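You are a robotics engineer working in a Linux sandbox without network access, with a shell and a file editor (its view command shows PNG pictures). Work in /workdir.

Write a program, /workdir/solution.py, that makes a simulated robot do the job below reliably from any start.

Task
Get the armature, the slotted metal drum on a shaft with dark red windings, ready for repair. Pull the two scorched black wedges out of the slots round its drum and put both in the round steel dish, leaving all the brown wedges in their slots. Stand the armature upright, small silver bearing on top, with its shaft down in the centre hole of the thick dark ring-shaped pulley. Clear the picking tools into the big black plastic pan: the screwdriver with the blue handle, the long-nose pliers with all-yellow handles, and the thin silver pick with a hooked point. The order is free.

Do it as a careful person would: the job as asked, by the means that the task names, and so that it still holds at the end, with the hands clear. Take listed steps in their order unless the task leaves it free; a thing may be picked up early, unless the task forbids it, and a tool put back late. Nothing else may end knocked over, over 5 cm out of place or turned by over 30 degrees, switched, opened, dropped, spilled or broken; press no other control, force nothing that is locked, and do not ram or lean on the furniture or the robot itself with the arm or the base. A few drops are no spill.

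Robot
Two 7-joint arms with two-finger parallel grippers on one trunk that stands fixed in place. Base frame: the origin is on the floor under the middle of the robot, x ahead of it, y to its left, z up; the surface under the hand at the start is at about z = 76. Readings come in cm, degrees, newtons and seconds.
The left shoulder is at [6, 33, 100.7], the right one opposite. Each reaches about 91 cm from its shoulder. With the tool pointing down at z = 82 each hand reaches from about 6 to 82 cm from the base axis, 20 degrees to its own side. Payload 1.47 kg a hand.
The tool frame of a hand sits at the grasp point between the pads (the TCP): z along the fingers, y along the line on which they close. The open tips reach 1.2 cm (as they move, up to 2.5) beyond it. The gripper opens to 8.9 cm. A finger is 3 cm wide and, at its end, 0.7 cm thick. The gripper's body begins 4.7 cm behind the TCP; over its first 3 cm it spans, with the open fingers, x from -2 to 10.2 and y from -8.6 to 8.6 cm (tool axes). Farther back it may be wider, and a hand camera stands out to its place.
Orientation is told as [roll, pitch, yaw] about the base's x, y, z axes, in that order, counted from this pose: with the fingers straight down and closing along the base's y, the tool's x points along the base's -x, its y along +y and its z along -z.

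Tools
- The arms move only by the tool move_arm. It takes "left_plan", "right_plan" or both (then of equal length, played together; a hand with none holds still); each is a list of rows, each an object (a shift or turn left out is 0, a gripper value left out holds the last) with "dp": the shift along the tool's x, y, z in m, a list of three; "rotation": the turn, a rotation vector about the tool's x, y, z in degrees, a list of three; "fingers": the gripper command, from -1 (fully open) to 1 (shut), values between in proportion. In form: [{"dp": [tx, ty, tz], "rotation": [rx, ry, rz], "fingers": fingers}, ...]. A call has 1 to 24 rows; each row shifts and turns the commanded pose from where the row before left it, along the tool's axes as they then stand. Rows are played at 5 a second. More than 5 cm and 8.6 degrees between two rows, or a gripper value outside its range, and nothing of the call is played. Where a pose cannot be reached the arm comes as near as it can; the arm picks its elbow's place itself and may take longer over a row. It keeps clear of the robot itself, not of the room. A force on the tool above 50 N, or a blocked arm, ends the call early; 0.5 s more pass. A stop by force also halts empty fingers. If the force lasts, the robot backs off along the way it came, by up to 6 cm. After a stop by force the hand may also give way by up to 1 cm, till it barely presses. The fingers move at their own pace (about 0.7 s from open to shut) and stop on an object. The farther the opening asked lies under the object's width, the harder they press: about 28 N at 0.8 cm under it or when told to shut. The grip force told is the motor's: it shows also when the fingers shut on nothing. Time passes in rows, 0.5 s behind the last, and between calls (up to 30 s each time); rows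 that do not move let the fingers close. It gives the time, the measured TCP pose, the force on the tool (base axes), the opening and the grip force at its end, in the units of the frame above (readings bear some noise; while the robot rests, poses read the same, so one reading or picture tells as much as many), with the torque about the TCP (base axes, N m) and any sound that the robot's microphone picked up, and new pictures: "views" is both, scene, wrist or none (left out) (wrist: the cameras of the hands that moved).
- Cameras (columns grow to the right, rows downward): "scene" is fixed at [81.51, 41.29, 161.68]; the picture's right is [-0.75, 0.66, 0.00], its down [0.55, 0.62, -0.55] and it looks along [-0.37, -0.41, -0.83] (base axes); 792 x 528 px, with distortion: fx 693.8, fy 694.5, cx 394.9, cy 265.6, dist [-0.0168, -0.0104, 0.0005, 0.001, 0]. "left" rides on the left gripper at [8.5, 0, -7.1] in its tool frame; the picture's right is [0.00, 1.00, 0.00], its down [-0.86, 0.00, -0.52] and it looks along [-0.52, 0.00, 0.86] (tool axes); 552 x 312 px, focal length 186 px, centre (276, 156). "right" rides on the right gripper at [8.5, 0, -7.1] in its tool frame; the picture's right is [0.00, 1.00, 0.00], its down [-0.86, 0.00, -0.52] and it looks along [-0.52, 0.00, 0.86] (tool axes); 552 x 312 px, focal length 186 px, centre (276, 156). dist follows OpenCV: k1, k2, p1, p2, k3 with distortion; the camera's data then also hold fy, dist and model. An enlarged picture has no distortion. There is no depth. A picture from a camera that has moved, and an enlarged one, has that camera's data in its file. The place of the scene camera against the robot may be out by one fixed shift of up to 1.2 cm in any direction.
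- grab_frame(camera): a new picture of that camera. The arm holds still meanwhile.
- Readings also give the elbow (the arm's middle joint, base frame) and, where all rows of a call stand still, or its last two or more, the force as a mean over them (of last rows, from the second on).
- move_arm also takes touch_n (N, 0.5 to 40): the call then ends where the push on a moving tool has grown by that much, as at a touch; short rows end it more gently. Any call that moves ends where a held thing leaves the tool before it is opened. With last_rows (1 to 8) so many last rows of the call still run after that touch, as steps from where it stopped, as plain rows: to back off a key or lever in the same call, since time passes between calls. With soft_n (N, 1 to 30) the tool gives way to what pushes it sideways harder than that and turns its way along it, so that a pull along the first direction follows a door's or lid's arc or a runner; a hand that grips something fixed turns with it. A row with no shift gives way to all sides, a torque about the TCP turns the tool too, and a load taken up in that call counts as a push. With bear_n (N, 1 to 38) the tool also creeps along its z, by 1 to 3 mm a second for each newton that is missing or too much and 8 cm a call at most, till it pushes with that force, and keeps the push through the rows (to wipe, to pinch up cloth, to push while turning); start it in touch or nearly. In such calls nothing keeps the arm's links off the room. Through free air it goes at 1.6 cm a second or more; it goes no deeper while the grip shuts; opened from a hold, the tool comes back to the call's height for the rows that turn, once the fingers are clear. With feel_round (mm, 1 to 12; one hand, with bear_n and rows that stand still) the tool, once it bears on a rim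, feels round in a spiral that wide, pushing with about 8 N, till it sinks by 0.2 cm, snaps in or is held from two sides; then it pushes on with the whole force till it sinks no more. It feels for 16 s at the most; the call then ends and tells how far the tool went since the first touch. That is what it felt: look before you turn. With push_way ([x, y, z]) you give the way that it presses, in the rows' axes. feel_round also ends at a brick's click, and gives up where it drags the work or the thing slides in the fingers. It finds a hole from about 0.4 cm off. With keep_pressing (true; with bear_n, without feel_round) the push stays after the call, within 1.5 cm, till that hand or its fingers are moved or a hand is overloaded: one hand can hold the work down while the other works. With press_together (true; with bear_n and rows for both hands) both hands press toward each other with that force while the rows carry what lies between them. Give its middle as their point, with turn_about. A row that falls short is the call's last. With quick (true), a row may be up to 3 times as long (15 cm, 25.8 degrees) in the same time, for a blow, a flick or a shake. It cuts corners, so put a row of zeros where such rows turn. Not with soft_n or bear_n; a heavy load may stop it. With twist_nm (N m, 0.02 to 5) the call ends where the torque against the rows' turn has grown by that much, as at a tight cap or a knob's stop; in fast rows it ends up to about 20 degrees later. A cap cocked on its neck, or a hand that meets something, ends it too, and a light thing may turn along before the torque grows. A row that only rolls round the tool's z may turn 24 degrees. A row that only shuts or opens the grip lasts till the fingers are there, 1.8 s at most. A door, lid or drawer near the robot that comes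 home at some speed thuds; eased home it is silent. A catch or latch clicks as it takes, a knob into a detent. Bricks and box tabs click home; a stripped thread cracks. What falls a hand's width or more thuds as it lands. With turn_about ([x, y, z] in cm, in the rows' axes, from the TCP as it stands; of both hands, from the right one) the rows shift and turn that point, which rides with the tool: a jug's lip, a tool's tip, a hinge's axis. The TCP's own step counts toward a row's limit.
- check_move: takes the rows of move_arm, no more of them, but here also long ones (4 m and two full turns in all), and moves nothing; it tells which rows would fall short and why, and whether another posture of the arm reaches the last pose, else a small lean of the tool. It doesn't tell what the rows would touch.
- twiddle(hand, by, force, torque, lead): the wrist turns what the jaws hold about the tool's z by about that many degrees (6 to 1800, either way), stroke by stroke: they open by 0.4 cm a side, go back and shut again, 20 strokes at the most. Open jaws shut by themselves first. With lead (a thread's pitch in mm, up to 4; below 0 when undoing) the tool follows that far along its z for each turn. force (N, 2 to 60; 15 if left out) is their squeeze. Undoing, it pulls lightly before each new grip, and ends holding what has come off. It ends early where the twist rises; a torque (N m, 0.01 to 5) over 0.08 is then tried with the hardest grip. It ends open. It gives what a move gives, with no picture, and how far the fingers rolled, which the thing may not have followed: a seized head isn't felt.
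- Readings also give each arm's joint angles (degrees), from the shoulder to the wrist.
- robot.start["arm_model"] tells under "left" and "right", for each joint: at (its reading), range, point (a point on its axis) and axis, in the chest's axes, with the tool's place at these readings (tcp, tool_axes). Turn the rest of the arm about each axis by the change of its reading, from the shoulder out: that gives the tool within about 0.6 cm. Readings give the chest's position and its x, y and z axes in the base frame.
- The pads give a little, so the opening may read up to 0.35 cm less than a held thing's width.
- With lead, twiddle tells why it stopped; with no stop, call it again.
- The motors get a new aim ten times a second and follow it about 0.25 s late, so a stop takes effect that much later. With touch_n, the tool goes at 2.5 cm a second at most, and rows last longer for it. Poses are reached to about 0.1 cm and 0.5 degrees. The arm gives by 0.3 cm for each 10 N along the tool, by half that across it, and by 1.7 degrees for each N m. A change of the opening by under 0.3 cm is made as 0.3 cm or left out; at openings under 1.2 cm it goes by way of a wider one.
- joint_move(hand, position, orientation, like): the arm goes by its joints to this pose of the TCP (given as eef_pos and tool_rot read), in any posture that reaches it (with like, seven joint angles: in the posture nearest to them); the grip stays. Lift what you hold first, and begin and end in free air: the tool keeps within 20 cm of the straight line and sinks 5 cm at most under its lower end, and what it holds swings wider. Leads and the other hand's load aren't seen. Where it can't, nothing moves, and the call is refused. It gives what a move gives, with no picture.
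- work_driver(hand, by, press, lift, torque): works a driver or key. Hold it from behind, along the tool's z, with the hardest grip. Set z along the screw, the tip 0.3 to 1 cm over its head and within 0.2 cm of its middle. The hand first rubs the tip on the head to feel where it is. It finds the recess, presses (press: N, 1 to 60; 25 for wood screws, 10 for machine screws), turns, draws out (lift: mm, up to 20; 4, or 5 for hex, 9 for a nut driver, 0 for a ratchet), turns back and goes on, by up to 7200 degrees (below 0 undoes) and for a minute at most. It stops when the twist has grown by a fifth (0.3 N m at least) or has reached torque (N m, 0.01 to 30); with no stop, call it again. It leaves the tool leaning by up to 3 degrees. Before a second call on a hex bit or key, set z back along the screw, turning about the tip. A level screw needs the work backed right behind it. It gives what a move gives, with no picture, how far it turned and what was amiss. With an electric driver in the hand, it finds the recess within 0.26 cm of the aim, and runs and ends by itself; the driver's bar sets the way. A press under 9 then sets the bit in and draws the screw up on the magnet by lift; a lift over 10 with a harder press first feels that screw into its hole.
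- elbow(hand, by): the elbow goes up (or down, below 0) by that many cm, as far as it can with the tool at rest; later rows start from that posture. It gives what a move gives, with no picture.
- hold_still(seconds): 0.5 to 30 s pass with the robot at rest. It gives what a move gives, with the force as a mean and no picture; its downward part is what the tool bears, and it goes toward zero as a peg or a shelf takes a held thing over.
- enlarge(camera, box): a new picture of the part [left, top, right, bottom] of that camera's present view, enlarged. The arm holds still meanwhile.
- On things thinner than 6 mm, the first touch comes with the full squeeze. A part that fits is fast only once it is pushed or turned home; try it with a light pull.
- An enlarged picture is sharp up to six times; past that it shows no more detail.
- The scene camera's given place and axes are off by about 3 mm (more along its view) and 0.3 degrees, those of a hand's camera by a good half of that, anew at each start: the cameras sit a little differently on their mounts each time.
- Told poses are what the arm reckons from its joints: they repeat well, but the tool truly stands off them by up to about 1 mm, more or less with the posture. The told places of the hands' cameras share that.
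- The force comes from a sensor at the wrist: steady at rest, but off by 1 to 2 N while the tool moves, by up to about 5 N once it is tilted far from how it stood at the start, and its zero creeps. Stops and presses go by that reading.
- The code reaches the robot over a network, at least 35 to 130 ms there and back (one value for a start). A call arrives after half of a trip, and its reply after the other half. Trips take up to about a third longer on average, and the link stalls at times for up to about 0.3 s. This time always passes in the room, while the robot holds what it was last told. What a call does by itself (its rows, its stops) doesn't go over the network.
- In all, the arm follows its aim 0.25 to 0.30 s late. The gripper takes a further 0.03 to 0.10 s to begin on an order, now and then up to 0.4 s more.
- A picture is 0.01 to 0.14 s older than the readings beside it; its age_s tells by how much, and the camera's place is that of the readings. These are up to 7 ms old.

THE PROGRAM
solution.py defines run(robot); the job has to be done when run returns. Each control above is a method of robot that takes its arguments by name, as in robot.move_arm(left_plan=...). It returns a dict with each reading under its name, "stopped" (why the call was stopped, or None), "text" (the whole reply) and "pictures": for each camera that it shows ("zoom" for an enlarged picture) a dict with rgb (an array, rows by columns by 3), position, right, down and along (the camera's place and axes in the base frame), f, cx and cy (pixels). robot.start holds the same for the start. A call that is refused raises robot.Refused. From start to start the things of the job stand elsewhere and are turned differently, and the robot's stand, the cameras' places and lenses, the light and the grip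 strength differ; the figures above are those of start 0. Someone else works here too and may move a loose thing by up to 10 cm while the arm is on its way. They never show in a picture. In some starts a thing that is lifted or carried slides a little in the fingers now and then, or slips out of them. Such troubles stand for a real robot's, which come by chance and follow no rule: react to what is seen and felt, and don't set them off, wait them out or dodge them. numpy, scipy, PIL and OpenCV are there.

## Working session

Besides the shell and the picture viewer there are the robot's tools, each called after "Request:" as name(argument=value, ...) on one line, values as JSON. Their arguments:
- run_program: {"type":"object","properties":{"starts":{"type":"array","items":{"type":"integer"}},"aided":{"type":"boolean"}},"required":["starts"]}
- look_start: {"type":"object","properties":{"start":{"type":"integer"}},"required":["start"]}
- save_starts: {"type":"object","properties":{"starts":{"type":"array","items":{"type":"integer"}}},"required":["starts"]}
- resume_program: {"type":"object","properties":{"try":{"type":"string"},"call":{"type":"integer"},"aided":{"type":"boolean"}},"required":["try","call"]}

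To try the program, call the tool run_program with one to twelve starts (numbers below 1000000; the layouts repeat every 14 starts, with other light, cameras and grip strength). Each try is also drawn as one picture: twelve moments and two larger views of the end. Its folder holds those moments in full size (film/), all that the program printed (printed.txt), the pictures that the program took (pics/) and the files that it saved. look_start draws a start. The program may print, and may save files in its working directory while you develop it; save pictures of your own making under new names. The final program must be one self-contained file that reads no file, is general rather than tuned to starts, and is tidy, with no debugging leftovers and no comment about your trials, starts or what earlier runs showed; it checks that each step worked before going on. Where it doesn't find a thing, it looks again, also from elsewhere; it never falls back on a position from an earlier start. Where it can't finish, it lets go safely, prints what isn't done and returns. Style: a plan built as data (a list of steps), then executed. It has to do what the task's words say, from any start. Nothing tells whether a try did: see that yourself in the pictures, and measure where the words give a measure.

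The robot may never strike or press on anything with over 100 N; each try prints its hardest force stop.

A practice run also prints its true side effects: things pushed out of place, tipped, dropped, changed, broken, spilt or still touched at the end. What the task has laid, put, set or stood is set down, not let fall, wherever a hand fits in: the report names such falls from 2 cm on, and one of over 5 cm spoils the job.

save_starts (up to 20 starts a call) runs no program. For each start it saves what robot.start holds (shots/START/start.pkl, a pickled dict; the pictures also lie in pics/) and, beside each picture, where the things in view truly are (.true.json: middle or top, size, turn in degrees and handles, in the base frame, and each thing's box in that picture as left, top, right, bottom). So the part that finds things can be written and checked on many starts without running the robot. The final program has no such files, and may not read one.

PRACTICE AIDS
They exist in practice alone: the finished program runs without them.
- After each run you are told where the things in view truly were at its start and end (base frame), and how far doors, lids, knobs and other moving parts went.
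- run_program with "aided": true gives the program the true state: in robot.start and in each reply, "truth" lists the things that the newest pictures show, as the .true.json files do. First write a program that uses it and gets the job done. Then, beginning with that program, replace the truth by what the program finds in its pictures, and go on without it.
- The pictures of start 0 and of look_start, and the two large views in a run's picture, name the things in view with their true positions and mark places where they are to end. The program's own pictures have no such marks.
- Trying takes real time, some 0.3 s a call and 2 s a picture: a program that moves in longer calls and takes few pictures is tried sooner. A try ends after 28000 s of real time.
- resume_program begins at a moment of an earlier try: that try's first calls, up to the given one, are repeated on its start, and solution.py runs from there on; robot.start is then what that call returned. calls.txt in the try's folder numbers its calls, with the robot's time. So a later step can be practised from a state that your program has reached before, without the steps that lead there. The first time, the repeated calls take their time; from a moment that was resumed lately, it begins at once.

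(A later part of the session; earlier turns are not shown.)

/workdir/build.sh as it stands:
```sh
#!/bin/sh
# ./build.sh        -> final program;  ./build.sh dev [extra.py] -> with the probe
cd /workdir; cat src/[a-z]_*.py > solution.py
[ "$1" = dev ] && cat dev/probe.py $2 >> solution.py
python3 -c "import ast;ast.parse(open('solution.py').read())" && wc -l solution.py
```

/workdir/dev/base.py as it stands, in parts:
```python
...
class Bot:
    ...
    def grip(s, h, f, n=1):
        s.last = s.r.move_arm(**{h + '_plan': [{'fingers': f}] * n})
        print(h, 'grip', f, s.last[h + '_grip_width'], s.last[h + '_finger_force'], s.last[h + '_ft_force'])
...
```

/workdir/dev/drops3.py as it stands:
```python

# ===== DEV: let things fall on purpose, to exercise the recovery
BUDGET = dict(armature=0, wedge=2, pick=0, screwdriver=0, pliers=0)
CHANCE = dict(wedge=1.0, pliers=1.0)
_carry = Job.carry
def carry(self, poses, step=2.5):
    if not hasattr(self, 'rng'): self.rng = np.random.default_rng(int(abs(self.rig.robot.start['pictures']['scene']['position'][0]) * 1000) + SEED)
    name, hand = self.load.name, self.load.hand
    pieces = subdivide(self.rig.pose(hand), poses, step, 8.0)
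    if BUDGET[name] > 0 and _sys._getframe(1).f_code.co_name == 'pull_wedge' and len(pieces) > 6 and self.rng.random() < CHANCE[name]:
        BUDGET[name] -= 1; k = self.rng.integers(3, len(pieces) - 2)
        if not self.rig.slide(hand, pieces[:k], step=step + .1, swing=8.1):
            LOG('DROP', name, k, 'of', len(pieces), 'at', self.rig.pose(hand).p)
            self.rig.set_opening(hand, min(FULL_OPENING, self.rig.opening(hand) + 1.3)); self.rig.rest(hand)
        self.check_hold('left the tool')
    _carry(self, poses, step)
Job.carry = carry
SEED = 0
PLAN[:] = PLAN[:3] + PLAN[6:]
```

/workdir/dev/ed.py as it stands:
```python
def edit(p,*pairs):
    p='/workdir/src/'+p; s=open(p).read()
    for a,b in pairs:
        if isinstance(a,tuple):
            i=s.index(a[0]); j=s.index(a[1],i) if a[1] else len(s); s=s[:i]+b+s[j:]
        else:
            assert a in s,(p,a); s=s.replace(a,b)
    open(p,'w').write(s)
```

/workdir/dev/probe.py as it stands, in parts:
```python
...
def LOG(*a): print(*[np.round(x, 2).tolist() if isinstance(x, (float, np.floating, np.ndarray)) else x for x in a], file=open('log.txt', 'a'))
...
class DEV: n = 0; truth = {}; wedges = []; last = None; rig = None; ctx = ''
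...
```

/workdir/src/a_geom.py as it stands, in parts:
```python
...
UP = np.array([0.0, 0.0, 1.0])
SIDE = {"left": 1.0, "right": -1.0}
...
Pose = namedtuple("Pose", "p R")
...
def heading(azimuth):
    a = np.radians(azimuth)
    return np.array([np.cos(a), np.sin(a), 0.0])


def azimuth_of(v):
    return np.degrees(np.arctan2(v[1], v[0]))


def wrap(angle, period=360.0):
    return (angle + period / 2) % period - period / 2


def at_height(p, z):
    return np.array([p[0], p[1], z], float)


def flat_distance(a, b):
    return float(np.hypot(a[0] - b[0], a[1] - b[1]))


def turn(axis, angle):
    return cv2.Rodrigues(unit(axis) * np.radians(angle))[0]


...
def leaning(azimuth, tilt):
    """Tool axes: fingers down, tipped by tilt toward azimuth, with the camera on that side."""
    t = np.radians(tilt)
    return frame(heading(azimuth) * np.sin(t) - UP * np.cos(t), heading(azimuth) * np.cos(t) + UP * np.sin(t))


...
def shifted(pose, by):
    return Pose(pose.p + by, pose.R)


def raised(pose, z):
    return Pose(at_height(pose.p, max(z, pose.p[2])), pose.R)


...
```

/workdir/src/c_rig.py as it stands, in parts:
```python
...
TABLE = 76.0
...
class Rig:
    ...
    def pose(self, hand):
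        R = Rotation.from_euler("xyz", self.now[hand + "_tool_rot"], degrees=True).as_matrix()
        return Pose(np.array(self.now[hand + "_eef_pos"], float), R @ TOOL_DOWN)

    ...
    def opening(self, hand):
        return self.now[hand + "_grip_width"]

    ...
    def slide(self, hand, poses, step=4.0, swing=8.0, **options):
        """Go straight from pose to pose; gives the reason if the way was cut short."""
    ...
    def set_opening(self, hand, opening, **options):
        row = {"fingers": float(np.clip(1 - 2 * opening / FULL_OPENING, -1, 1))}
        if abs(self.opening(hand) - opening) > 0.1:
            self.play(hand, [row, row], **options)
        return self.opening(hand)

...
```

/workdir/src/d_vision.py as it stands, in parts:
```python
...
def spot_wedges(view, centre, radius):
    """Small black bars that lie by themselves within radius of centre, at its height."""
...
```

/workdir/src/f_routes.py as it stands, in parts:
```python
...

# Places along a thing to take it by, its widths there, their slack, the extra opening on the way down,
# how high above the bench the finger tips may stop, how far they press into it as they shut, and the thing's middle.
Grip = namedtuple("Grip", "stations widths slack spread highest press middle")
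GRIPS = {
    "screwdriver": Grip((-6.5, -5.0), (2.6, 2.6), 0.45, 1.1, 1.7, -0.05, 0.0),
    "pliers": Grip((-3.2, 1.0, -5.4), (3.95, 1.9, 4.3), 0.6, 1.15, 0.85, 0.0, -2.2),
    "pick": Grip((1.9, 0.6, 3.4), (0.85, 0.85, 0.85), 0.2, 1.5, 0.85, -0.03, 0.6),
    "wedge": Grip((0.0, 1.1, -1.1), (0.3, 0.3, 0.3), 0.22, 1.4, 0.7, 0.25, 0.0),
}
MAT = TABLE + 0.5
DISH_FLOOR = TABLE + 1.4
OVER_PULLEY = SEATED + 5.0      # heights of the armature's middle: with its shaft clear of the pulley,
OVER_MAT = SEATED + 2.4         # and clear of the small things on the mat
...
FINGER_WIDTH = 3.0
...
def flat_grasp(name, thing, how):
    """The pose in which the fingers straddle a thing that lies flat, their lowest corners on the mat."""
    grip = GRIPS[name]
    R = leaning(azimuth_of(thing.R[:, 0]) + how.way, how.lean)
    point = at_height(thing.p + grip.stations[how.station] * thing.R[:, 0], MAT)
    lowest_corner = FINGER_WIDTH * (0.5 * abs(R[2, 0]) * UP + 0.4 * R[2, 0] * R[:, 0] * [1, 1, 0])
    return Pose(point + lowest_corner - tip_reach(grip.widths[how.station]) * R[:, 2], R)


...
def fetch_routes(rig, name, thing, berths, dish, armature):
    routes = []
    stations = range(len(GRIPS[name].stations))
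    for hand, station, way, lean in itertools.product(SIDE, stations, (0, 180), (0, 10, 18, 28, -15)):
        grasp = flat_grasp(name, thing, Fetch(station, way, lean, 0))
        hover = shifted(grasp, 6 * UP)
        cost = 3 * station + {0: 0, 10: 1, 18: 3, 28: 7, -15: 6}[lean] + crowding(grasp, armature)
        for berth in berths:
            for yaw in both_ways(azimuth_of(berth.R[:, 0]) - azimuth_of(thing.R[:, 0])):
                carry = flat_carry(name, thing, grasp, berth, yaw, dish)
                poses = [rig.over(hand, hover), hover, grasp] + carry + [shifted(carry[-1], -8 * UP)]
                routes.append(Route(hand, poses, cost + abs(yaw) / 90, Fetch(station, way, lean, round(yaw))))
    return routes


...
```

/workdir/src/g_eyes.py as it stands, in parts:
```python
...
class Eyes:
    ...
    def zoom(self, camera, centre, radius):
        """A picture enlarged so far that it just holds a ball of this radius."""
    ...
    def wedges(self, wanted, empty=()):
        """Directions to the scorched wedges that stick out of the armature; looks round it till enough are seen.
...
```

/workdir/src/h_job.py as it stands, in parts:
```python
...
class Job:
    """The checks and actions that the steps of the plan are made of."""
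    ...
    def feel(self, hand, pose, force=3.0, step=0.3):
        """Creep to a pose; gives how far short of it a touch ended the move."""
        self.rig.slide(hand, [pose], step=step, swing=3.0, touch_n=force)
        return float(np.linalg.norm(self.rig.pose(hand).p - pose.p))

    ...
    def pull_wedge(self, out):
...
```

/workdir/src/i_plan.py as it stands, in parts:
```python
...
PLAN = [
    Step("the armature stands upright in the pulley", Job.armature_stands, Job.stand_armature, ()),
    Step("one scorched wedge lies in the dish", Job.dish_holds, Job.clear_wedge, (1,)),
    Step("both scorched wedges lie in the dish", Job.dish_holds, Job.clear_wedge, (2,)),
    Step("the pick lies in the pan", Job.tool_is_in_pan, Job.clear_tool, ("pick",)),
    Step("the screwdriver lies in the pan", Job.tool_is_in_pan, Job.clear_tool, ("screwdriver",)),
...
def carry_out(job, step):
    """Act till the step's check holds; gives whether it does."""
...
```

```bash
cd /workdir; cat > dev/pinch_exp3.py <<'E'

# ===== DEV: flat pinch experiment
SPOT = (58.0, -11.0)
A, B, C, D, E_ = (0, 0, .25), (8, 1.0, .4), (-8, -1.0, .4), (20, 1.3, .4), (4, 0.6, .4)
VARIANTS = [A, B, C, D, E_] * 6
def experiment(job, spot):
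    rig, eyes, hand = job.rig, job.eyes, 'right'
    rng = np.random.default_rng(1)
    def lay():
        R = leaning(base + rng.uniform(-30, 30), 0)
        if rig.opening(hand) < 0.25: R = R @ turn([1, 0, 0], 35 * rng.choice([-1, 1]))
        rig.slide(hand, [raised(rig.pose(hand), 81.5), Pose(np.array([*spot, 77.8]) - 2.5 * R[:, 2], R)], step=2)
        rig.set_opening(hand, rig.opening(hand) + 1.3)
    base = azimuth_of(rig.pose(hand).R[:, 0])
    rig.slide(hand, [Pose(np.array([*spot, 87.0]), leaning(base, 0))], step=2)
    lay()
    last = np.array([*spot, 76.5])
    for v in VARIANTS:
        lean, along, x = v
        rig.slide(hand, [raised(rig.pose(hand), 86), Pose(at_height(last, 86), leaning(base, 0))], step=3)
        rig.set_opening(hand, 8)
        seen = spot_wedges(eyes.zoom(hand, last, 5), at_height(last, MAT), 7)
        ws = [w for w in DEV.wedges if w['centre'][2] < 78]
        if not ws or not seen: LOG('LOST', ws, seen); return
        w = ws[0]; last = np.array(w['centre']); s = min(seen, key=lambda s: flat_distance(s.pose.p, last))
        az = base + wrap(azimuth_of(s.pose.R[:, 0]) - base, 180)
        R = leaning(az, lean); floor = 76.5 if last[2] > 76.4 else 76.0
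        g = Pose(at_height(last, floor) + 1.5 * abs(R[2, 0]) * UP + along * heading(az) - 2.5 * R[:, 2], R)
        rig.set_opening(hand, 1.5)
        rig.slide(hand, [shifted(g, 1 * UP)], step=2)
        job.feel(hand, shifted(g, -0.6 * UP))
        z0 = rig.pose(hand).p[2] - g.p[2]
        rig.slide(hand, [shifted(rig.pose(hand), -x * UP)])
        rig.set_opening(hand, 0); got = rig.opening(hand)
        if got < 0.05: rig.set_opening(hand, 1.5); stop = 'miss'
        else: stop = rig.slide(hand, [shifted(rig.pose(hand), 3 * UP)], step=1.5)
        LOG('TRY', v, 'at', last, 'face', round(wrap(w['yaw'] - az)), 'az', round(az), 'z', z0, 'got', got, 'held', rig.opening(hand), stop and stop[:20])
        if not stop and rig.opening(hand) > 0.05:
            lay(); last = np.array([*spot, 76.5])
def run(robot):
    job = Job(robot)
    carry_out(job, PLAN[0])
    def lay_in(holder, berth):
        experiment(job, SPOT); raise SystemExit
    job.lay_in = lay_in
    try: job.pull_wedge(job.eyes.wedges(1)[0])
    except SystemExit: pass
E
./build.sh dev dev/pinch_exp3.py
```

```text
1997 solution.py
```

Request:
run_program(starts=[9], aided=true)

```text
start 9: the program ran to its end; ended at 609 s after 430 calls; force stops 0; side effects: armature bearing is still touched; picture: runs/035_start9/film.png
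truly, at the start (base frame, cm): scorched slot wedge middle [64.1, 5.1, 83.7], turned -132.0 degrees; steel parts dish middle [38.9, -19.1, 78.1], turned -174.0 degrees; scorched slot wedge middle [61.6, 7.0, 83.3], turned -132.0 degrees; armature middle [62.7, 5.2, 80.2], turned -132.0 degrees; pulley bore top [75.2, 8.1, 76.8], turned -90.0 degrees; screwdriver middle [67.0, -15.1, 77.8], turned 17.0 degrees; drain pan middle [29.0, 33.1, 78.9], turned -111.0 degrees; long nose pliers middle [69.5, -19.1, 77.0], turned 14.0 degrees; hook pick middle [59.7, 11.9, 76.9], turned -32.0 degrees; compressor shaft middle [57.6, 25.4, 87.8], turned to -0.0 degrees (shut 0.0, open 360.0); compressor middle [58.0, 26.1, 82.0], turned -90.0 degrees; socket wrench middle [53.4, 15.0, 76.8], turned 4.0 degrees; armature bearing middle [60.4, 2.6, 82.9], turned to -0.0 degrees (shut 0.0, open 360.0); cold chisel middle [62.9, 18.3, 77.0], turned 1.0 degrees; wire scrap middle [54.5, 3.4, 76.6], turned -82.0 degrees; slot wedge middle [65.4, 5.2, 82.4], turned -132.0 degrees
truly, at the end (base frame, cm): steel parts dish middle [38.9, -19.1, 78.1], turned -174.0 degrees; scorched slot wedge middle [57.5, -11.6, 76.6], turned -68.0 degrees; armature middle [75.1, 7.9, 82.3], turned 22.0 degrees; screwdriver middle [67.0, -15.1, 77.8], turned 17.0 degrees; drain pan middle [29.0, 33.1, 78.9], turned -111.0 degrees; long nose pliers middle [69.5, -19.1, 77.0], turned 14.0 degrees; hook pick middle [59.7, 11.9, 76.9], turned -32.0 degrees; armature bearing middle [75.1, 7.9, 86.7], turned to 8.7 degrees (shut 0.0, open 360.0); slot wedge middle [78.3, 9.2, 82.2], turned 22.0 degrees; slot wedge middle [78.5, 8.1, 82.2], turned 22.0 degrees; deep socket middle [64.2, -4.5, 77.4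], turned -129.0 degrees; extension bar middle [61.4, -0.6, 77.0], turned -164.0 degrees; pulley middle [75.2, 8.1, 78.3], turned -90.0 degrees; wire scrap middle [54.8, 1.0, 76.6], turned -20.0 degrees; long nose pliers handle middle [68.2, -17.8, 77.0], turned to 0.0 degrees (shut 0.0, open 32.0); puller left jaw middle [76.5, 0.8, 77.3], turned to -0.0 degrees (shut -8.0, open 30.0)
truly, parts that move: compressor shaft turns from 0 (shut) to 360 (open) degrees: -0 at the start, -0 to -0 on the way, -0 at the end; armature bearing turns from 0 (shut) to 360 (open) degrees: -0 at the start, -0.7 to 8.7 on the way, 8.7 at the end; long nose pliers handle turns from 0 (shut) to 32 (open) degrees: 0 at the start, 0 to 0 on the way, 0 at the end; puller tip slides from -50 (shut) to 20 (open) mm: -0 at the start, -0 to -0 on the way, -0 at the end; puller right jaw turns from -8 (shut) to 30 (open) degrees: -0 at the start, -0 to -0 on the way, -0 at the end; pulley bearing turns from 0 (shut) to 360 (open) degrees: -0 at the start, -0 to -0 on the way, -0 at the end; puller left jaw turns from -8 (shut) to 30 (open) degrees: -0 at the start, -0 to -0 on the way, -0 at the end
```

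```bash
cd /workdir; grep -E "TRY|LOST" runs/035_start9/log.txt | cut -c1-190
```

```text
TRY (0, 0, 0.25) at [58.4, -10.2, 76.6] face -90 az 17 z 0.07 got 0.0 held 1.48 miss
TRY (8, 1.0, 0.4) at [58.4, -10.2, 76.6] face -89 az 17 z 0.06 got 0.36 held 0.36 None
TRY (-8, -1.0, 0.4) at [56.9, -11.4, 76.6] face -89 az 19 z 0.08 got 0.36 held 0.36 None
TRY (20, 1.3, 0.4) at [58.4, -10.2, 76.6] face -89 az 66 z 0.04 got 0.36 held 0.36 None
TRY (4, 0.6, 0.4) at [56.7, -11.8, 76.6] face -91 az 31 z 0.05 got 0.0 held 1.48 miss
TRY (0, 0, 0.25) at [56.7, -11.8, 76.6] face -90 az 30 z 0.06 got 0.0 held 1.48 miss
TRY (8, 1.0, 0.4) at [56.6, -11.7, 76.6] face -91 az 31 z 0.06 got 0.2 held 0.16 None
TRY (-8, -1.0, 0.4) at [56.6, -12.0, 76.7] face 90 az 40 z 0.07 got 0.16 held 0.16 None
TRY (20, 1.3, 0.4) at [58.3, -10.2, 76.7] face 90 az 61 z 0.05 got 0.16 held 0.16 None
TRY (4, 0.6, 0.4) at [57.0, -12.1, 76.7] face 89 az 39 z 0.05 got 0.16 held 0.16 None
TRY (0, 0, 0.25) at [57.4, -11.1, 76.7] face 90 az 13 z 0.06 got 0.16 held 0.16 None
TRY (8, 1.0, 0.4) at [57.7, -10.8, 76.6] face 90 az 42 z 0.05 got 0.36 held 0.36 None
TRY (-8, -1.0, 0.4) at [57.0, -11.6, 76.6] face 90 az 29 z 0.06 got 0.36 held 0.36 None
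TRY (20, 1.3, 0.4) at [58.4, -10.2, 76.6] face 90 az 56 z 0.04 got 0.16 held 0.16 None
TRY (4, 0.6, 0.4) at [56.8, -12.0, 76.6] face 89 az 20 z 0.06 got 0.4 held 0.4 None
TRY (0, 0, 0.25) at [57.3, -11.2, 76.6] face 91 az 20 z 0.05 got 0.4 held 0.4 None
TRY (8, 1.0, 0.4) at [58.0, -11.1, 76.6] face 90 az 34 z 0.06 got 0.36 held 0.36 None
TRY (-8, -1.0, 0.4) at [56.9, -11.5, 76.6] face 90 az 19 z 0.07 got 0.4 held 0.4 None
TRY (20, 1.3, 0.4) at [58.9, -10.7, 76.6] face 91 az 24 z 0.06 got 0.4 held 0.4 None
TRY (4, 0.6, 0.4) at [57.1, -12.4, 76.6] face 90 az 55 z 0.05 got 0.0 held 1.48 miss
TRY (0, 0, 0.25) at [55.4, -11.4, 76.6] face 91 az 66 z 0.08 got 0.4 held 0.4 None
TRY (8, 1.0, 0.4) at [58.0, -11.0, 76.6] face 91 az 26 z 0.05 got 0.36 held 0.36 None
TRY (-8, -1.0, 0.4) at [57.1, -11.8, 76.6] face 89 az 42 z 0.07 got 0.4 held 0.4 None
TRY (20, 1.3, 0.4) at [58.4, -10.1, 76.6] face 90 az 69 z 0.06 got 0.36 held 0.36 None
TRY (4, 0.6, 0.4) at [57.5, -12.3, 76.6] face 90 az 68 z 0.04 got 0.4 held 0.4 None
TRY (0, 0, 0.25) at [57.5, -11.6, 76.6] face 90 az 56 z 0.07 got 0.36 held 0.36 None
TRY (8, 1.0, 0.4) at [58.0, -11.1, 76.6] face 92 az 40 z 0.06 got 0.16 held 0.16 None
TRY (-8, -1.0, 0.4) at [57.1, -11.5, 76.7] face 91 az 25 z 0.06 got 0.16 held 0.16 None
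TRY (20, 1.3, 0.4) at [58.9, -10.7, 76.7] face 90 az 22 z 0.04 got 0.16 held 0.16 None
TRY (4, 0.6, 0.4) at [56.9, -11.9, 76.7] face 90 az 50 z 0.07 got 0.16 held 0.16 None
```

```bash
cd /workdir; python3 - <<'E'
import sys; sys.path.insert(0,'dev')
from ed import edit
edit('f_routes.py',
 (('# Places along a thing to take it by','MAT = TABLE'),'''# Places along a thing to take it by, its widths there, their slack, the extra opening on the way down,
# how high above the bench the finger tips may stop, how far they press into it as they shut, and the thing's middle.
# A very thin thing is nipped by the low corners of leaning fingers, which stand aside by toe for that.
Grip = namedtuple("Grip", "stations widths slack spread highest press middle toe", defaults=(0.0,))
GRIPS = {
    "screwdriver": Grip((-6.5, -5.0), (2.6, 2.6), 0.45, 1.1, 1.7, -0.05, 0.0),
    "pliers": Grip((-3.2, 1.0, -5.4), (3.95, 1.9, 4.3), 0.6, 1.15, 0.85, 0.0, -2.2),
    "pick": Grip((1.9, 0.6, 3.4), (0.85, 0.85, 0.85), 0.2, 1.5, 0.85, -0.03, 0.6),
    "wedge": Grip((0.0,), (0.3,), 0.22, 1.4, 0.7, 0.4, 0.0, toe=0.85),
}
LEAN_COSTS = {0: 0, 10: 1, 18: 3, 28: 7, -15: 6}
'''),
 ('''    lowest_corner = FINGER_WIDTH * (0.5 * abs(R[2, 0]) * UP + 0.4 * R[2, 0] * R[:, 0] * [1, 1, 0])
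''','''    aside = 0.4 * FINGER_WIDTH * R[2, 0] + grip.toe * np.sign(how.lean)
    lowest_corner = 0.5 * FINGER_WIDTH * abs(R[2, 0]) * UP + aside * R[:, 0] * [1, 1, 0]
'''),
 ('''    routes = []
    stations = range(len(GRIPS[name].stations))
    for hand, station, way, lean in itertools.product(SIDE, stations, (0, 180), (0, 10, 18, 28, -15)):
''','''    grip, routes = GRIPS[name], []
    leans = [lean for lean in LEAN_COSTS if lean or not grip.toe]
    for hand, station, way, lean in itertools.product(SIDE, range(len(grip.stations)), (0, 180), leans):
'''),
 ('{0: 0, 10: 1, 18: 3, 28: 7, -15: 6}[lean] + crowding','LEAN_COSTS[lean] + crowding'))
E
sed -i 's/^SEED = 0/SEED = 3/' dev/drops3.py; ./build.sh dev dev/drops3.py
```

```text
1972 solution.py
```

Request:
run_program(starts=[125,126,127,128,129,130], aided=true)

```text
start 125: the program ran to its end; ended at 470 s after 389 calls; force stops 0; side effects: wedge was dropped, not set down; scorched slot wedge was let fall 5 cm into its place; picture: runs/036_start125/film.png
truly, at the start (base frame, cm): scorched slot wedge middle [64.1, 5.2, 83.7], turned -132.0 degrees; steel parts dish middle [42.2, -38.0, 78.1], turned -90.0 degrees; scorched slot wedge middle [61.6, 7.0, 83.3], turned -132.0 degrees; armature middle [62.7, 5.2, 80.2], turned -132.0 degrees; pulley bore top [75.2, 8.1, 76.8], turned -90.0 degrees; screwdriver middle [67.0, -15.1, 77.8], turned 17.0 degrees; drain pan middle [33.1, 28.7, 78.9], turned -75.0 degrees; long nose pliers middle [69.5, -19.1, 77.0], turned 14.0 degrees; hook pick middle [59.7, 11.9, 76.9], turned -32.0 degrees; compressor shaft middle [57.6, 25.4, 87.8], turned to -0.0 degrees (shut 0.0, open 360.0); socket wrench middle [53.4, 15.0, 76.8], turned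 4.0 degrees; armature bearing middle [60.4, 2.6, 82.9], turned to -0.0 degrees (shut 0.0, open 360.0); slot wedge middle [63.3, 7.5, 82.8], turned -132.0 degrees; compressor middle [58.0, 26.1, 82.0], turned -90.0 degrees; slot wedge middle [64.2, 6.8, 82.9], turned -132.0 degrees; cold chisel middle [62.9, 18.4, 77.0], turned 1.0 degrees
truly, at the end (base frame, cm): steel parts dish middle [42.2, -38.0, 78.1], turned -90.0 degrees; scorched slot wedge middle [62.9, -11.6, 77.5], turned 10.0 degrees; armature middle [75.1, 8.1, 82.3], turned 19.0 degrees; screwdriver middle [67.0, -15.1, 77.8], turned 17.0 degrees; drain pan middle [33.1, 28.7, 78.9], turned -75.0 degrees; long nose pliers middle [69.5, -19.1, 77.0], turned 14.0 degrees; hook pick middle [59.7, 11.9, 76.9], turned -32.0 degrees
truly, parts that move: compressor shaft turns from 0 (shut) to 360 (open) degrees: -0 at the start, -0 to -0 on the way, -0 at the end; armature bearing turns from 0 (shut) to 360 (open) degrees: -0 at the start, -0.4 to 9.1 on the way, 8.9 at the end; long nose pliers handle turns from 0 (shut) to 32 (open) degrees: 0 at the start, 0 to 0 on the way, 0 at the end; puller tip slides from -50 (shut) to 20 (open) mm: -0 at the start, -0 to -0 on the way, -0 at the end; puller right jaw turns from -8 (shut) to 30 (open) degrees: -0 at the start, -0 to -0 on the way, -0 at the end; pulley bearing turns from 0 (shut) to 360 (open) degrees: -0 at the start, -0 to -0 on the way, 0 at the end
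Setback on the way to 'one scorched wedge lies in the dish': the wedge slipped out of the fingers.
Setback on the way to 'one scorched wedge lies in the dish': the wedge slipped out of the fingers.
Lost on the way to 'both scorched wedges lie in the dish': a wedge is nowhere to be seen.
Lost on the way to 'both scorched wedges lie in the dish': a wedge is nowhere to be seen.
Lost on the way to 'both scorched wedges still lie in the dish': a wedge is nowhere to be seen.
Lost on the way to 'both scorched wedges still lie in the dish': a wedge is nowhere to be seen.
Lost on the way to 'both scorched wedges lie in the dish': a wedge is nowhere to be seen.
Lost on the way to 'both scorched wedges lie in the dish': a wedge is nowhere to be seen.
Lost on the way to 'both scorched wedges still lie in the dish': a wedge is nowhere to be seen.
Lost on the way to 'both scorched wedges still lie in the dish': a wedge is nowhere to be seen.
Not done: both scorched wedges lie in the dish; both scorched wedges still lie in the dish.

start 126: the program ran to its end; ended at 1330 s after 800 calls; force stops 0; side effects: wedge was dropped, not set down; scorched slot wedge was let fall 6 cm into its place; picture: runs/036_start126/film.png
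truly, at the start (base frame, cm): scorched slot wedge middle [64.1, 5.1, 83.7], turned -132.0 degrees; steel parts dish middle [32.8, -11.6, 78.1], turned 37.0 degrees; scorched slot wedge middle [61.6, 7.0, 83.3], turned -132.0 degrees; armature middle [62.7, 5.2, 80.2], turned -132.0 degrees; pulley bore top [75.2, 8.1, 76.8], turned -90.0 degrees; screwdriver middle [67.0, -15.1, 77.8], turned 17.0 degrees; drain pan middle [28.6, 16.3, 78.9], turned -176.0 degrees; long nose pliers middle [69.5, -19.1, 77.0], turned 14.0 degrees; hook pick middle [59.7, 11.9, 76.9], turned -32.0 degrees; compressor shaft middle [57.6, 25.4, 87.8], turned to -0.0 degrees (shut 0.0, open 360.0); socket wrench middle [53.4, 15.0, 76.8], turned 4.0 degrees; compressor middle [58.0, 26.1, 82.0], turned -90.0 degrees; armature bearing middle [60.4, 2.6, 82.9], turned to -0.0 degrees (shut 0.0, open 360.0); wire scrap middle [54.5, 3.4, 76.6], turned -82.0 degrees; cold chisel middle [62.9, 18.3, 77.0], turned 1.0 degrees; 8 mm spanner middle [66.1, 12.4, 76.7], turned 147.0 degrees
truly, at the end (base frame, cm): scorched slot wedge middle [62.5, 1.5, 76.6], turned -158.0 degrees; steel parts dish middle [32.8, -11.6, 78.1], turned 37.0 degrees; scorched slot wedge middle [32.7, -13.7, 77.5], turned 0.0 degrees; armature middle [74.8, 8.0, 82.3], turned 30.0 degrees; pulley bore top [75.2, 8.1, 76.8], turned -90.0 degrees; screwdriver middle [67.0, -15.1, 77.8], turned 17.0 degrees; drain pan middle [28.6, 16.3, 78.9], turned -176.0 degrees; long nose pliers middle [69.5, -19.1, 77.0], turned 14.0 degrees; hook pick middle [59.7, 11.9, 76.9], turned -32.0 degrees
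truly, parts that move: compressor shaft turns from 0 (shut) to 360 (open) degrees: -0 at the start, -0 to -0 on the way, -0 at the end; armature bearing turns from 0 (shut) to 360 (open) degrees: -0 at the start, -0 to -0 on the way, 0 at the end; long nose pliers handle turns from 0 (shut) to 32 (open) degrees: 0 at the start, 0 to 0 on the way, 0 at the end; puller tip slides from -50 (shut) to 20 (open) mm: -0 at the start, -0 to -0 on the way, 0 at the end; puller right jaw turns from -8 (shut) to 30 (open) degrees: -0 at the start, -2.1 to -0 on the way, -2.1 at the end; pulley bearing turns from 0 (shut) to 360 (open) degrees: -0 at the start, -0 to -0 on the way, -0 at the end; puller left jaw turns from -8 (shut) to 30 (open) degrees: -0 at the start, -0 to 6.1 on the way, 6.1 at the end; puller screw turns from 0 (shut) to 360 (open) degrees: 0 at the start, 0 to 0 on the way, 0 at the end
h': the fingers did not get down beside the wedge.
Setback on the way to 'both scorched wedges still lie in the dish': the fingers did not get down beside the wedge.
Setback on the way to 'both scorched wedges still lie in the dish': the fingers did not get down beside the wedge.
Setback on the way to 'both scorched wedges still lie in the dish': the fingers did not get down beside the wedge.
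Setback on the way to 'both scorched wedges still lie in the dish': the fingers did not get down beside the wedge.
Setback on the way to 'both scorched wedges still lie in the dish': the fingers did not get down beside the wedge.
Setback on the way to 'both scorched wedges still lie in the dish': the fingers did not get down beside the wedge.
Setback on the way to 'one scorched wedge lies in the dish': the fingers did not get down beside the wedge.
Setback on the way to 'one scorched wedge lies in the dish': the fingers did not get down beside the wedge.
Setback on the way to 'one scorched wedge lies in the dish': the fingers did not get down beside the wedge.
Setback on the way to 'one scorched wedge lies in the dish': the fingers did not get down beside the wedge.
Setback on the way to 'one scorched wedge lies in the dish': the fingers did not get down beside the wedge.
Setback on the way to 'one scorched wedge lies in the dish': the fingers did not get down beside the wedge.
Setback on the way to 'both scorched wedges lie in the dish': the fingers did not get down beside the wedge.
Setback on the way to 'both scorched wedges lie in the dish': the fingers did not get down beside the wedge.
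Setback on the way to 'both scorched wedges lie in the dish': the fingers did not get down beside the wedge.
Setback on the way to 'both scorched wedges lie in the dish': the fingers did not get down beside the wedge.
Setback on the way to 'both scorched wedges lie in the dish': the wedge slipped out of the fingers.
Lost on the way to 'both scorched wedges still lie in the dish': a wedge is nowhere to be seen.
Setback on the way to 'both scorched wedges still lie in the dish': the fingers did not get down beside the wedge.
Setback on the way to 'both scorched wedges still lie in the dish': the fingers closed to 0.00 cm, not on something 0.3 cm wide.
Setback on the way to 'both scorched wedges still lie in the dish': the wedge slipped out of the fingers.
Not done: one scorched wedge lies in the dish; both scorched wedges lie in the dish; both scorched wedges still lie in the dish.

start 127: the program ran to its end; ended at 422 s after 248 calls; force stops 0; side effects: none; picture: runs/036_start127/film.png
truly, at the start (base frame, cm): scorched slot wedge middle [64.1, 0.1, 83.7], turned -132.0 degrees; steel parts dish middle [31.1, -40.3, 78.1], turned -18.0 degrees; scorched slot wedge middle [61.6, 2.0, 83.3], turned -132.0 degrees; armature middle [62.7, 0.2, 80.2], turned -132.0 degrees; pulley bore top [75.2, 3.1, 76.8], turned -90.0 degrees; screwdriver middle [67.0, -20.1, 77.8], turned 17.0 degrees; drain pan middle [30.7, -9.6, 78.9], turned -2.0 degrees; long nose pliers middle [69.5, -24.1, 77.0], turned 14.0 degrees; hook pick middle [59.7, 6.9, 76.9], turned -32.0 degrees; compressor shaft middle [57.6, 20.4, 87.8], turned to -0.0 degrees (shut 0.0, open 360.0); compressor middle [58.0, 21.1, 82.0], turned -90.0 degrees; socket wrench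 middle [53.4, 10.0, 76.8], turned 4.0 degrees; slot wedge middle [63.3, 2.5, 82.8], turned -132.0 degrees; armature bearing middle [60.4, -2.4, 82.9], turned to -0.0 degrees (shut 0.0, open 360.0); slot wedge middle [64.2, 1.8, 82.9], turned -132.0 degrees; cold chisel middle [62.9, 13.3, 77.0], turned 1.0 degrees
truly, at the end (base frame, cm): scorched slot wedge middle [31.4, -38.2, 77.6], turned 90.0 degrees; steel parts dish middle [31.1, -40.3, 78.1], turned -18.0 degrees; scorched slot wedge middle [31.5, -42.7, 77.5], turned -1.0 degrees; armature middle [75.1, 2.8, 82.3], turned 33.0 degrees; screwdriver middle [67.0, -20.1, 77.8], turned 17.0 degrees; drain pan middle [30.7, -9.6, 78.9], turned -2.0 degrees; long nose pliers middle [69.5, -24.1, 77.0], turned 14.0 degrees; hook pick middle [59.7, 6.9, 76.9], turned -32.0 degrees
truly, parts that move: compressor shaft turns from 0 (shut) to 360 (open) degrees: -0 at the start, -0 to -0 on the way, -0 at the end; armature bearing turns from 0 (shut) to 360 (open) degrees: -0 at the start, -2.9 to 0.3 on the way, -2.9 at the end; long nose pliers handle turns from 0 (shut) to 32 (open) degrees: 0 at the start, 0 to 0 on the way, 0 at the end; puller tip slides from -50 (shut) to 20 (open) mm: -0 at the start, -0 to -0 on the way, -0 at the end; puller right jaw turns from -8 (shut) to 30 (open) degrees: -0 at the start, -0 to -0 on the way, -0 at the end; pulley bearing turns from 0 (shut) to 360 (open) degrees: -0 at the start, -0 to -0 on the way, 0 at the end
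Setback on the way to 'one scorched wedge lies in the dish': the wedge slipped out of the fingers.
Setback on the way to 'one scorched wedge lies in the dish': the fingers closed to 0.00 cm, not on something 0.3 cm wide.
Setback on the way to 'both scorched wedges lie in the dish': the wedge slipped out of the fingers.
The job is done.

start 128: the program ran to its end; ended at 482 s after 472 calls; force stops 0; side effects: wedge was dropped, not set down; wedge was dropped, not set down; scorched slot wedge was let fall 7 cm into its place; scorched slot wedge was let fall 6 cm into its place; picture: runs/036_start128/film.png
truly, at the start (base frame, cm): scorched slot wedge middle [64.1, 5.1, 83.7], turned -132.0 degrees; steel parts dish middle [35.9, -14.0, 78.1], turned -19.0 degrees; scorched slot wedge middle [61.6, 7.0, 83.3], turned -132.0 degrees; armature middle [62.7, 5.2, 80.2], turned -132.0 degrees; pulley bore top [75.2, 8.1, 76.8], turned -90.0 degrees; screwdriver middle [67.0, -15.1, 77.8], turned 17.0 degrees; drain pan middle [31.1, 25.3, 78.9], turned 52.0 degrees; long nose pliers middle [69.5, -19.1, 77.0], turned 14.0 degrees; hook pick middle [59.7, 11.9, 76.9], turned -32.0 degrees; compressor shaft middle [57.6, 25.4, 87.8], turned to -0.0 degrees (shut 0.0, open 360.0); socket wrench middle [53.4, 15.0, 76.8], turned 4.0 degrees; compressor middle [58.0, 26.1, 82.0], turned -90.0 degrees; armature bearing middle [60.4, 2.6, 82.9], turned to -0.0 degrees (shut 0.0, open 360.0); cold chisel middle [62.9, 18.3, 77.0], turned 1.0 degrees; slot wedge middle [65.4, 5.2, 82.4], turned -132.0 degrees; slot wedge middle [65.7, 4.3, 81.8], turned -132.0 degrees
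truly, at the end (base frame, cm): scorched slot wedge middle [52.1, -5.0, 76.2], turned 99.0 degrees; steel parts dish middle [35.9, -14.0, 78.1], turned -19.0 degrees; scorched slot wedge middle [72.1, 0.6, 78.8], turned 35.0 degrees; armature middle [75.3, 8.4, 82.3], turned 25.0 degrees; screwdriver middle [67.0, -15.1, 77.8], turned 17.0 degrees; drain pan middle [31.1, 25.3, 78.9], turned 52.0 degrees; long nose pliers middle [69.5, -19.1, 77.0], turned 14.0 degrees; hook pick middle [59.7, 11.9, 76.9], turned -32.0 degrees
truly, parts that move: compressor shaft turns from 0 (shut) to 360 (open) degrees: -0 at the start, -0 to -0 on the way, -0 at the end; armature bearing turns from 0 (shut) to 360 (open) degrees: -0 at the start, -0.4 to 1.2 on the way, 1.2 at the end; long nose pliers handle turns from 0 (shut) to 32 (open) degrees: 0 at the start, 0 to 0 on the way, 0 at the end; puller tip slides from -50 (shut) to 20 (open) mm: -0 at the start, -0 to -0 on the way, -0 at the end; puller right jaw turns from -8 (shut) to 30 (open) degrees: -0 at the start, -0 to -0 on the way, -0 at the end; pulley bearing turns from 0 (shut) to 360 (open) degrees: -0 at the start, -0 to -0 on the way, -0 at the end; puller left jaw turns from -8 (shut) to 30 (open) degrees: -0 at the start, -0 to -0 on the way, -0 at the end
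Setback on the way to 'one scorched wedge lies in the dish': the wedge slipped out of the fingers.
Setback on the way to 'one scorched wedge lies in the dish': the wedge slipped out of the fingers.
Lost on the way to 'one scorched wedge lies in the dish': a wedge is nowhere to be seen.
Lost on the way to 'one scorched wedge lies in the dish': a wedge is nowhere to be seen.
Lost on the way to 'both scorched wedges lie in the dish': a wedge is nowhere to be seen.
Lost on the way to 'both scorched wedges lie in the dish': a wedge is nowhere to be seen.
Lost on the way to 'both scorched wedges still lie in the dish': a wedge is nowhere to be seen.
Lost on the way to 'both scorched wedges still lie in the dish': a wedge is nowhere to be seen.
Lost on the way to 'one scorched wedge lies in the dish': a wedge is nowhere to be seen.
Lost on the way to 'one scorched wedge lies in the dish': a wedge is nowhere to be seen.
Lost on the way to 'both scorched wedges lie in the dish': a wedge is nowhere to be seen.
Lost on the way to 'both scorched wedges lie in the dish': a wedge is nowhere to be seen.
Lost on the way to 'both scorched wedges still lie in the dish': a wedge is nowhere to be seen.
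Lost on the way to 'both scorched wedges still lie in the dish': a wedge is nowhere to be seen.
Not done: one scorched wedge lies in the dish; both scorched wedges lie in the dish; both scorched wedges still lie in the dish.

start 129: the program ran to its end; ended at 435 s after 253 calls; force stops 0; side effects: none; picture: runs/036_start129/film.png
truly, at the start (base frame, cm): scorched slot wedge middle [64.1, -4.9, 83.7], turned -132.0 degrees; steel parts dish middle [34.4, -23.5, 78.1], turned -46.0 degrees; scorched slot wedge middle [61.6, -3.0, 83.3], turned -132.0 degrees; armature middle [62.7, -4.8, 80.2], turned -132.0 degrees; pulley bore top [75.2, -1.9, 76.8], turned -90.0 degrees; screwdriver middle [67.0, -25.1, 77.8], turned 17.0 degrees; drain pan middle [33.3, 24.6, 78.9], turned -89.0 degrees; long nose pliers middle [69.5, -29.1, 77.0], turned 14.0 degrees; hook pick middle [59.7, 1.9, 76.9], turned -32.0 degrees; compressor shaft middle [57.6, 15.4, 87.8], turned to -0.0 degrees (shut 0.0, open 360.0); compressor middle [58.0, 16.1, 82.0], turned -90.0 degrees; socket wrench middle [53.4, 5.0, 76.8], turned 4.0 degrees; armature bearing middle [60.4, -7.4, 82.9], turned to -0.0 degrees (shut 0.0, open 360.0); cold chisel middle [62.9, 8.3, 77.0], turned 1.0 degrees; slot wedge middle [65.4, -4.8, 82.4], turned -132.0 degrees; wire scrap middle [54.5, -6.6, 76.6], turned -82.0 degrees
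truly, at the end (base frame, cm): scorched slot wedge middle [34.0, -21.7, 77.6], turned 90.0 degrees; steel parts dish middle [34.4, -23.5, 78.1], turned -46.0 degrees; scorched slot wedge middle [34.2, -25.9, 77.6], turned 0.0 degrees; armature middle [75.0, -1.8, 82.3], turned 31.0 degrees; screwdriver middle [67.0, -25.1, 77.8], turned 17.0 degrees; drain pan middle [33.3, 24.6, 78.9], turned -89.0 degrees; long nose pliers middle [69.5, -29.1, 77.0], turned 14.0 degrees; hook pick middle [59.7, 1.9, 76.9], turned -32.0 degrees
truly, parts that move: compressor shaft turns from 0 (shut) to 360 (open) degrees: -0 at the start, -0 to -0 on the way, -0 at the end; armature bearing turns from 0 (shut) to 360 (open) degrees: -0 at the start, -2.2 to -0 on the way, -0.4 at the end; long nose pliers handle turns from 0 (shut) to 32 (open) degrees: 0 at the start, 0 to 0 on the way, 0 at the end; puller tip slides from -50 (shut) to 20 (open) mm: -0 at the start, -0 to -0 on the way, -0 at the end; puller right jaw turns from -8 (shut) to 30 (open) degrees: -0 at the start, -0 to -0 on the way, -0 at the end; pulley bearing turns from 0 (shut) to 360 (open) degrees: -0 at the start, -0 to -0 on the way, -0 at the end
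Setback on the way to 'one scorched wedge lies in the dish': the wedge slipped out of the fingers.
Setback on the way to 'one scorched wedge lies in the dish': the wedge slipped out of the fingers.
Setback on the way to 'both scorched wedges lie in the dish': the wedge slipped out of the fingers.
The job is done.

start 130: the program ran to its end; ended at 424 s after 273 calls; force stops 0; side effects: none; picture: runs/036_start130/film.png
truly, at the start (base frame, cm): scorched slot wedge middle [64.1, 5.1, 83.7], turned -132.0 degrees; steel parts dish middle [39.5, -8.4, 78.1], turned 104.0 degrees; scorched slot wedge middle [61.6, 7.0, 83.3], turned -132.0 degrees; armature middle [62.7, 5.2, 80.2], turned -132.0 degrees; pulley bore top [75.2, 8.1, 76.8], turned -90.0 degrees; screwdriver middle [67.0, -15.1, 77.8], turned 17.0 degrees; drain pan middle [28.7, 25.3, 78.9], turned -93.0 degrees; long nose pliers middle [69.5, -19.1, 77.0], turned 14.0 degrees; hook pick middle [59.7, 11.9, 76.9], turned -32.0 degrees; compressor shaft middle [57.6, 25.4, 87.8], turned to -0.0 degrees (shut 0.0, open 360.0); compressor middle [58.0, 26.1, 82.0], turned -90.0 degrees; socket wrench middle [53.4, 15.0, 76.8], turned 4.0 degrees; cold chisel middle [62.9, 18.3, 77.0], turned 1.0 degrees; slot wedge middle [64.2, 6.8, 82.9], turned -132.0 degrees; armature bearing middle [60.4, 2.6, 82.9], turned to -0.0 degrees (shut 0.0, open 360.0); screw middle [67.9, 22.0, 76.8], turned -60.0 degrees
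truly, at the end (base frame, cm): scorched slot wedge middle [39.2, -10.6, 77.6], turned 90.0 degrees; steel parts dish middle [39.5, -8.4, 78.1], turned 104.0 degrees; scorched slot wedge middle [39.5, -6.1, 77.6], turned -44.0 degrees; armature middle [75.0, 8.2, 82.3], turned 29.0 degrees; pulley bore top [75.2, 8.1, 76.8], turned -90.0 degrees; screwdriver middle [67.0, -15.1, 77.8], turned 17.0 degrees; drain pan middle [28.7, 25.3, 78.9], turned -93.0 degrees; long nose pliers middle [69.5, -19.1, 77.0], turned 14.0 degrees; hook pick middle [59.7, 11.9, 76.9], turned -32.0 degrees
truly, parts that move: compressor shaft turns from 0 (shut) to 360 (open) degrees: -0 at the start, -0 to -0 on the way, -0 at the end; armature bearing turns from 0 (shut) to 360 (open) degrees: -0 at the start, -0.1 to -0 on the way, -0.1 at the end; long nose pliers handle turns from 0 (shut) to 32 (open) degrees: 0 at the start, 0 to 0 on the way, 0 at the end; puller tip slides from -50 (shut) to 20 (open) mm: -0 at the start, -0 to -0 on the way, -0 at the end; puller right jaw turns from -8 (shut) to 30 (open) degrees: -0 at the start, -0 to -0 on the way, -0 at the end; pulley bearing turns from 0 (shut) to 360 (open) degrees: -0 at the start, -0 to -0 on the way, -0 at the end; puller left jaw turns from -8 (shut) to 30 (open) degrees: -0 at the start, -0 to -0 on the way, -0 at the end
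Setback on the way to 'one scorched wedge lies in the dish': the wedge slipped out of the fingers.
Setback on the way to 'one scorched wedge lies in the dish': the wedge slipped out of the fingers.
Setback on the way to 'both scorched wedges lie in the dish': the fingers did not get down beside the wedge.
The job is done.
```

```bash
cd /workdir; for d in runs/036_*; do echo == $d; grep -E "DROP|ROUTE wedge|clasp|PRINT|count" $d/log.txt | cut -c1-150 | sed "s/on the way to '[^']*'//" | awk '!/clasp (left|right) [27]/' | uniq | head -24; done
```

```text
== runs/036_start125
  clasp right 0.15 N 18.0
DROP wedge 9 of 23 at [62.13, -12.97, 86.72]
PRINT Setback : the wedge slipped out of the fingers.
  v32 wedges count 0 true [[71.9, 7.9, 83.7], [62.9, -11.6, 77.5]]
  clasp right 0.15 N 18.3
DROP wedge 15 of 24 at [51.23, -20.53, 86.49]
PRINT Setback : the wedge slipped out of the fingers.
  v49 wedges count 0 true [[53.9, -20.0, 76.2], [62.9, -11.6, 77.5]]
ROUTE wedge right (0, 180, 10, 80) t 300
  clasp right 0.15 N 17.3
  v55 wedges count 1 true [[42.0, -39.6, 77.6], [62.9, -11.6, 77.5]]
  v57 wedges count 1 true [[42.0, -39.6, 77.6], [62.9, -11.6, 77.5]]
PRINT Lost : a wedge is nowhere to be seen.
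  v70 wedges count 1 true [[42.0, -39.6, 77.6], [62.9, -11.6, 77.5]]
PRINT Lost : a wedge is nowhere to be seen.
  v83 wedges count 1 true [[42.0, -39.6, 77.6], [62.9, -11.6, 77.5]]
  v85 wedges count 1 true [[42.0, -39.6, 77.6], [62.9, -11.6, 77.5]]
PRINT Lost : a wedge is nowhere to be seen.
  v99 wedges count 1 true [[42.0, -39.6, 77.6], [62.9, -11.6, 77.5]]
PRINT Lost : a wedge is nowhere to be seen.
  v113 wedges count 1 true [[42.0, -39.6, 77.6], [62.9, -11.6, 77.5]]
  v119 wedges count 1 true [[42.0, -39.6, 77.6], [62.9, -11.6, 77.5]]
  v121 wedges count 1 true [[42.0, -39.6, 77.6], [62.9, -11.6, 77.5]]
PRINT Lost : a wedge is nowhere to be seen.
== runs/036_start126
  clasp right 0.15 N 21.9
DROP wedge 4 of 20 at [68.64, -2.5, 86.52]
PRINT Setback : the wedge slipped out of the fingers.
  v31 wedges count 0 true [[71.7, 7.3, 83.7], [70.3, -1.3, 76.6]]
ROUTE wedge left (0, 180, 10, -2) t 218
PRINT Setback : the fingers did not get down beside the wedge.
  v38 wedges count 0 true [[71.7, 7.3, 83.7], [70.3, -1.3, 76.6]]
ROUTE wedge right (0, 180, 10, -47) t 254
PRINT Setback : the fingers did not get down beside the wedge.
  v44 wedges count 0 true [[71.7, 7.3, 83.7], [70.3, -1.3, 76.6]]
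ROUTE wedge left (0, 180, 10, -2) t 290
PRINT Setback : the wedge is no longer where it was.
  v53 wedges count 0 true [[70.3, -1.3, 76.6]]
ROUTE wedge left (0, 180, 18, -2) t 329
PRINT Setback : the wedge is no longer where it was.
  v63 wedges count 0 true [[70.3, -1.3, 76.6]]
ROUTE wedge right (0, 180, 18, -47) t 359
PRINT Setback : the fingers did not get down beside the wedge.
  v70 wedges count 0 true [[70.3, -1.3, 76.6]]
ROUTE wedge right (0, 180, 10, -47) t 392
PRINT Setback : the fingers did not get down beside the wedge.
ROUTE wedge left (0, 180, 10, -2) t 424
PRINT Setback : the wedge is no longer where it was.
ROUTE wedge left (0, 180, 18, -2) t 442
== runs/036_start127
  clasp right 0.16 N 23.1
DROP wedge 13 of 25 at [52.49, -23.2, 86.48]
PRINT Setback : the wedge slipped out of the fingers.
  v31 wedges count 0 true [[71.9, 2.1, 83.7], [54.4, -21.7, 76.5]]
ROUTE wedge right (0, 180, 10, 70) t 214
PRINT Setback : the fingers closed to 0.00 cm, not on something 0.3 cm wide.
  v36 wedges count 0 true [[71.9, 2.1, 83.7], [53.4, -20.6, 76.1]]
ROUTE wedge right (0, 180, 18, 65) t 247
  clasp right 0.32 N 25.0
  v42 wedges count 1 true [[71.9, 2.1, 83.7], [31.5, -42.7, 77.5]]
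  clasp right 0.16 N 23.8
DROP wedge 21 of 24 at [35.76, -32.55, 86.29]
PRINT Setback : the wedge slipped out of the fingers.
  v52 wedges count 1 true [[37.9, -32.2, 76.2], [31.5, -42.7, 77.5]]
ROUTE wedge right (0, 0, 10, -9) t 380
  clasp right 0.16 N 23.8
  v58 wedges count 2 true [[31.4, -38.2, 77.6], [31.5, -42.7, 77.5]]
  v60 wedges count 2 true [[31.4, -38.2, 77.6], [31.5, -42.7, 77.5]]
PRINT The job is done.
== runs/036_start128
  clasp right 0.16 N 23.5
DROP wedge 3 of 19 at [71.36, -1.14, 86.96]
PRINT Setback : the wedge slipped out of the fingers.
  v46 wedges count 0 true [[72.0, 7.9, 83.7], [72.1, 0.6, 78.8]]
  clasp right 0.16 N 23.9
DROP wedge 10 of 17 at [49.47, -5.46, 86.46]
PRINT Setback : the wedge slipped out of the fingers.
  v63 wedges count 0 true [[52.1, -5.0, 76.2], [72.1, 0.6, 78.8]]
PRINT Lost : a wedge is nowhere to be seen.
  v77 wedges count 0 true [[52.1, -5.0, 76.2], [72.1, 0.6, 78.8]]
PRINT Lost : a wedge is nowhere to be seen.
  v91 wedges count 0 true [[52.1, -5.0, 76.2], [72.1, 0.6, 78.8]]
PRINT Lost : a wedge is nowhere to be seen.
  v105 wedges count 0 true [[52.1, -5.0, 76.2], [72.1, 0.6, 78.8]]
PRINT Lost : a wedge is nowhere to be seen.
  v119 wedges count 0 true [[52.1, -5.0, 76.2], [72.1, 0.6, 78.8]]
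  v123 wedges count 0 true [[52.1, -5.0, 76.2], [72.1, 0.6, 78.8]]
PRINT Lost : a wedge is nowhere to be seen.
  v137 wedges count 0 true [[52.1, -5.0, 76.2], [72.1, 0.6, 78.8]]
PRINT Lost : a wedge is nowhere to be seen.
  v151 wedges count 0 true [[52.1, -5.0, 76.2], [72.1, 0.6, 78.8]]
  v159 wedges count 0 true [[52.1, -5.0, 76.2], [72.1, 0.6, 78.8]]
PRINT Lost : a wedge is nowhere to be seen.
  v173 wedges count 0 true [[52.1, -5.0, 76.2], [72.1, 0.6, 78.8]]
== runs/036_start129
  clasp right 0.16 N 18.5
DROP wedge 9 of 19 at [56.84, -17.03, 86.52]
PRINT Setback : the wedge slipped out of the fingers.
  v32 wedges count 0 true [[71.6, -2.6, 83.7], [58.6, -15.0, 76.7]]
ROUTE wedge right (0, 180, 18, 47) t 220
  clasp right 0.16 N 11.6
PRINT Setback : the wedge slipped out of the fingers.
  v37 wedges count 0 true [[71.6, -2.6, 83.7], [58.5, -15.3, 76.7]]
ROUTE wedge right (0, 180, 18, 47) t 260
  clasp right 0.16 N 19.2
  v45 wedges count 1 true [[71.6, -2.6, 83.7], [34.2, -25.9, 77.6]]
  clasp right 0.16 N 18.9
DROP wedge 11 of 17 at [46.47, -14.44, 86.64]
PRINT Setback : the wedge slipped out of the fingers.
  v55 wedges count 1 true [[49.1, -14.0, 76.2], [34.2, -25.9, 77.6]]
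ROUTE wedge left (0, 0, 10, -7) t 386
  clasp left 0.16 N 19.2
  v61 wedges count 2 true [[34.0, -21.7, 77.6], [34.2, -25.9, 77.6]]
  v63 wedges count 2 true [[34.0, -21.7, 77.6], [34.2, -25.9, 77.6]]
PRINT The job is done.
== runs/036_start130
  clasp right 0.16 N 23.6
DROP wedge 8 of 17 at [59.34, -4.94, 86.42]
PRINT Setback : the wedge slipped out of the fingers.
  v32 wedges count 0 true [[71.7, 7.5, 83.7], [60.7, -2.3, 76.7]]
  clasp right 0.16 N 24.3
DROP wedge 9 of 15 at [50.9, -2.97, 86.42]
PRINT Setback : the wedge slipped out of the fingers.
  v47 wedges count 0 true [[53.6, -2.2, 76.7], [60.7, -2.3, 76.7]]
ROUTE wedge left (0, 0, 10, -14) t 304
  clasp left 0.16 N 24.1
  v58 wedges count 1 true [[39.2, -10.6, 77.6], [60.7, -2.3, 76.7]]
  v60 wedges count 1 true [[39.2, -10.6, 77.6], [60.7, -2.3, 76.7]]
ROUTE wedge left (0, 180, 10, -15) t 344
PRINT Setback : the fingers did not get down beside the wedge.
  v70 wedges count 1 true [[39.2, -10.6, 77.6], [56.5, -6.0, 76.7]]
ROUTE wedge right (0, 0, 10, -12) t 381
  clasp right 0.16 N 24.1
  v78 wedges count 2 true [[39.2, -10.6, 77.6], [39.5, -6.1, 77.6]]
  v80 wedges count 2 true [[39.2, -10.6, 77.6], [39.5, -6.1, 77.6]]
PRINT The job is done.
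```

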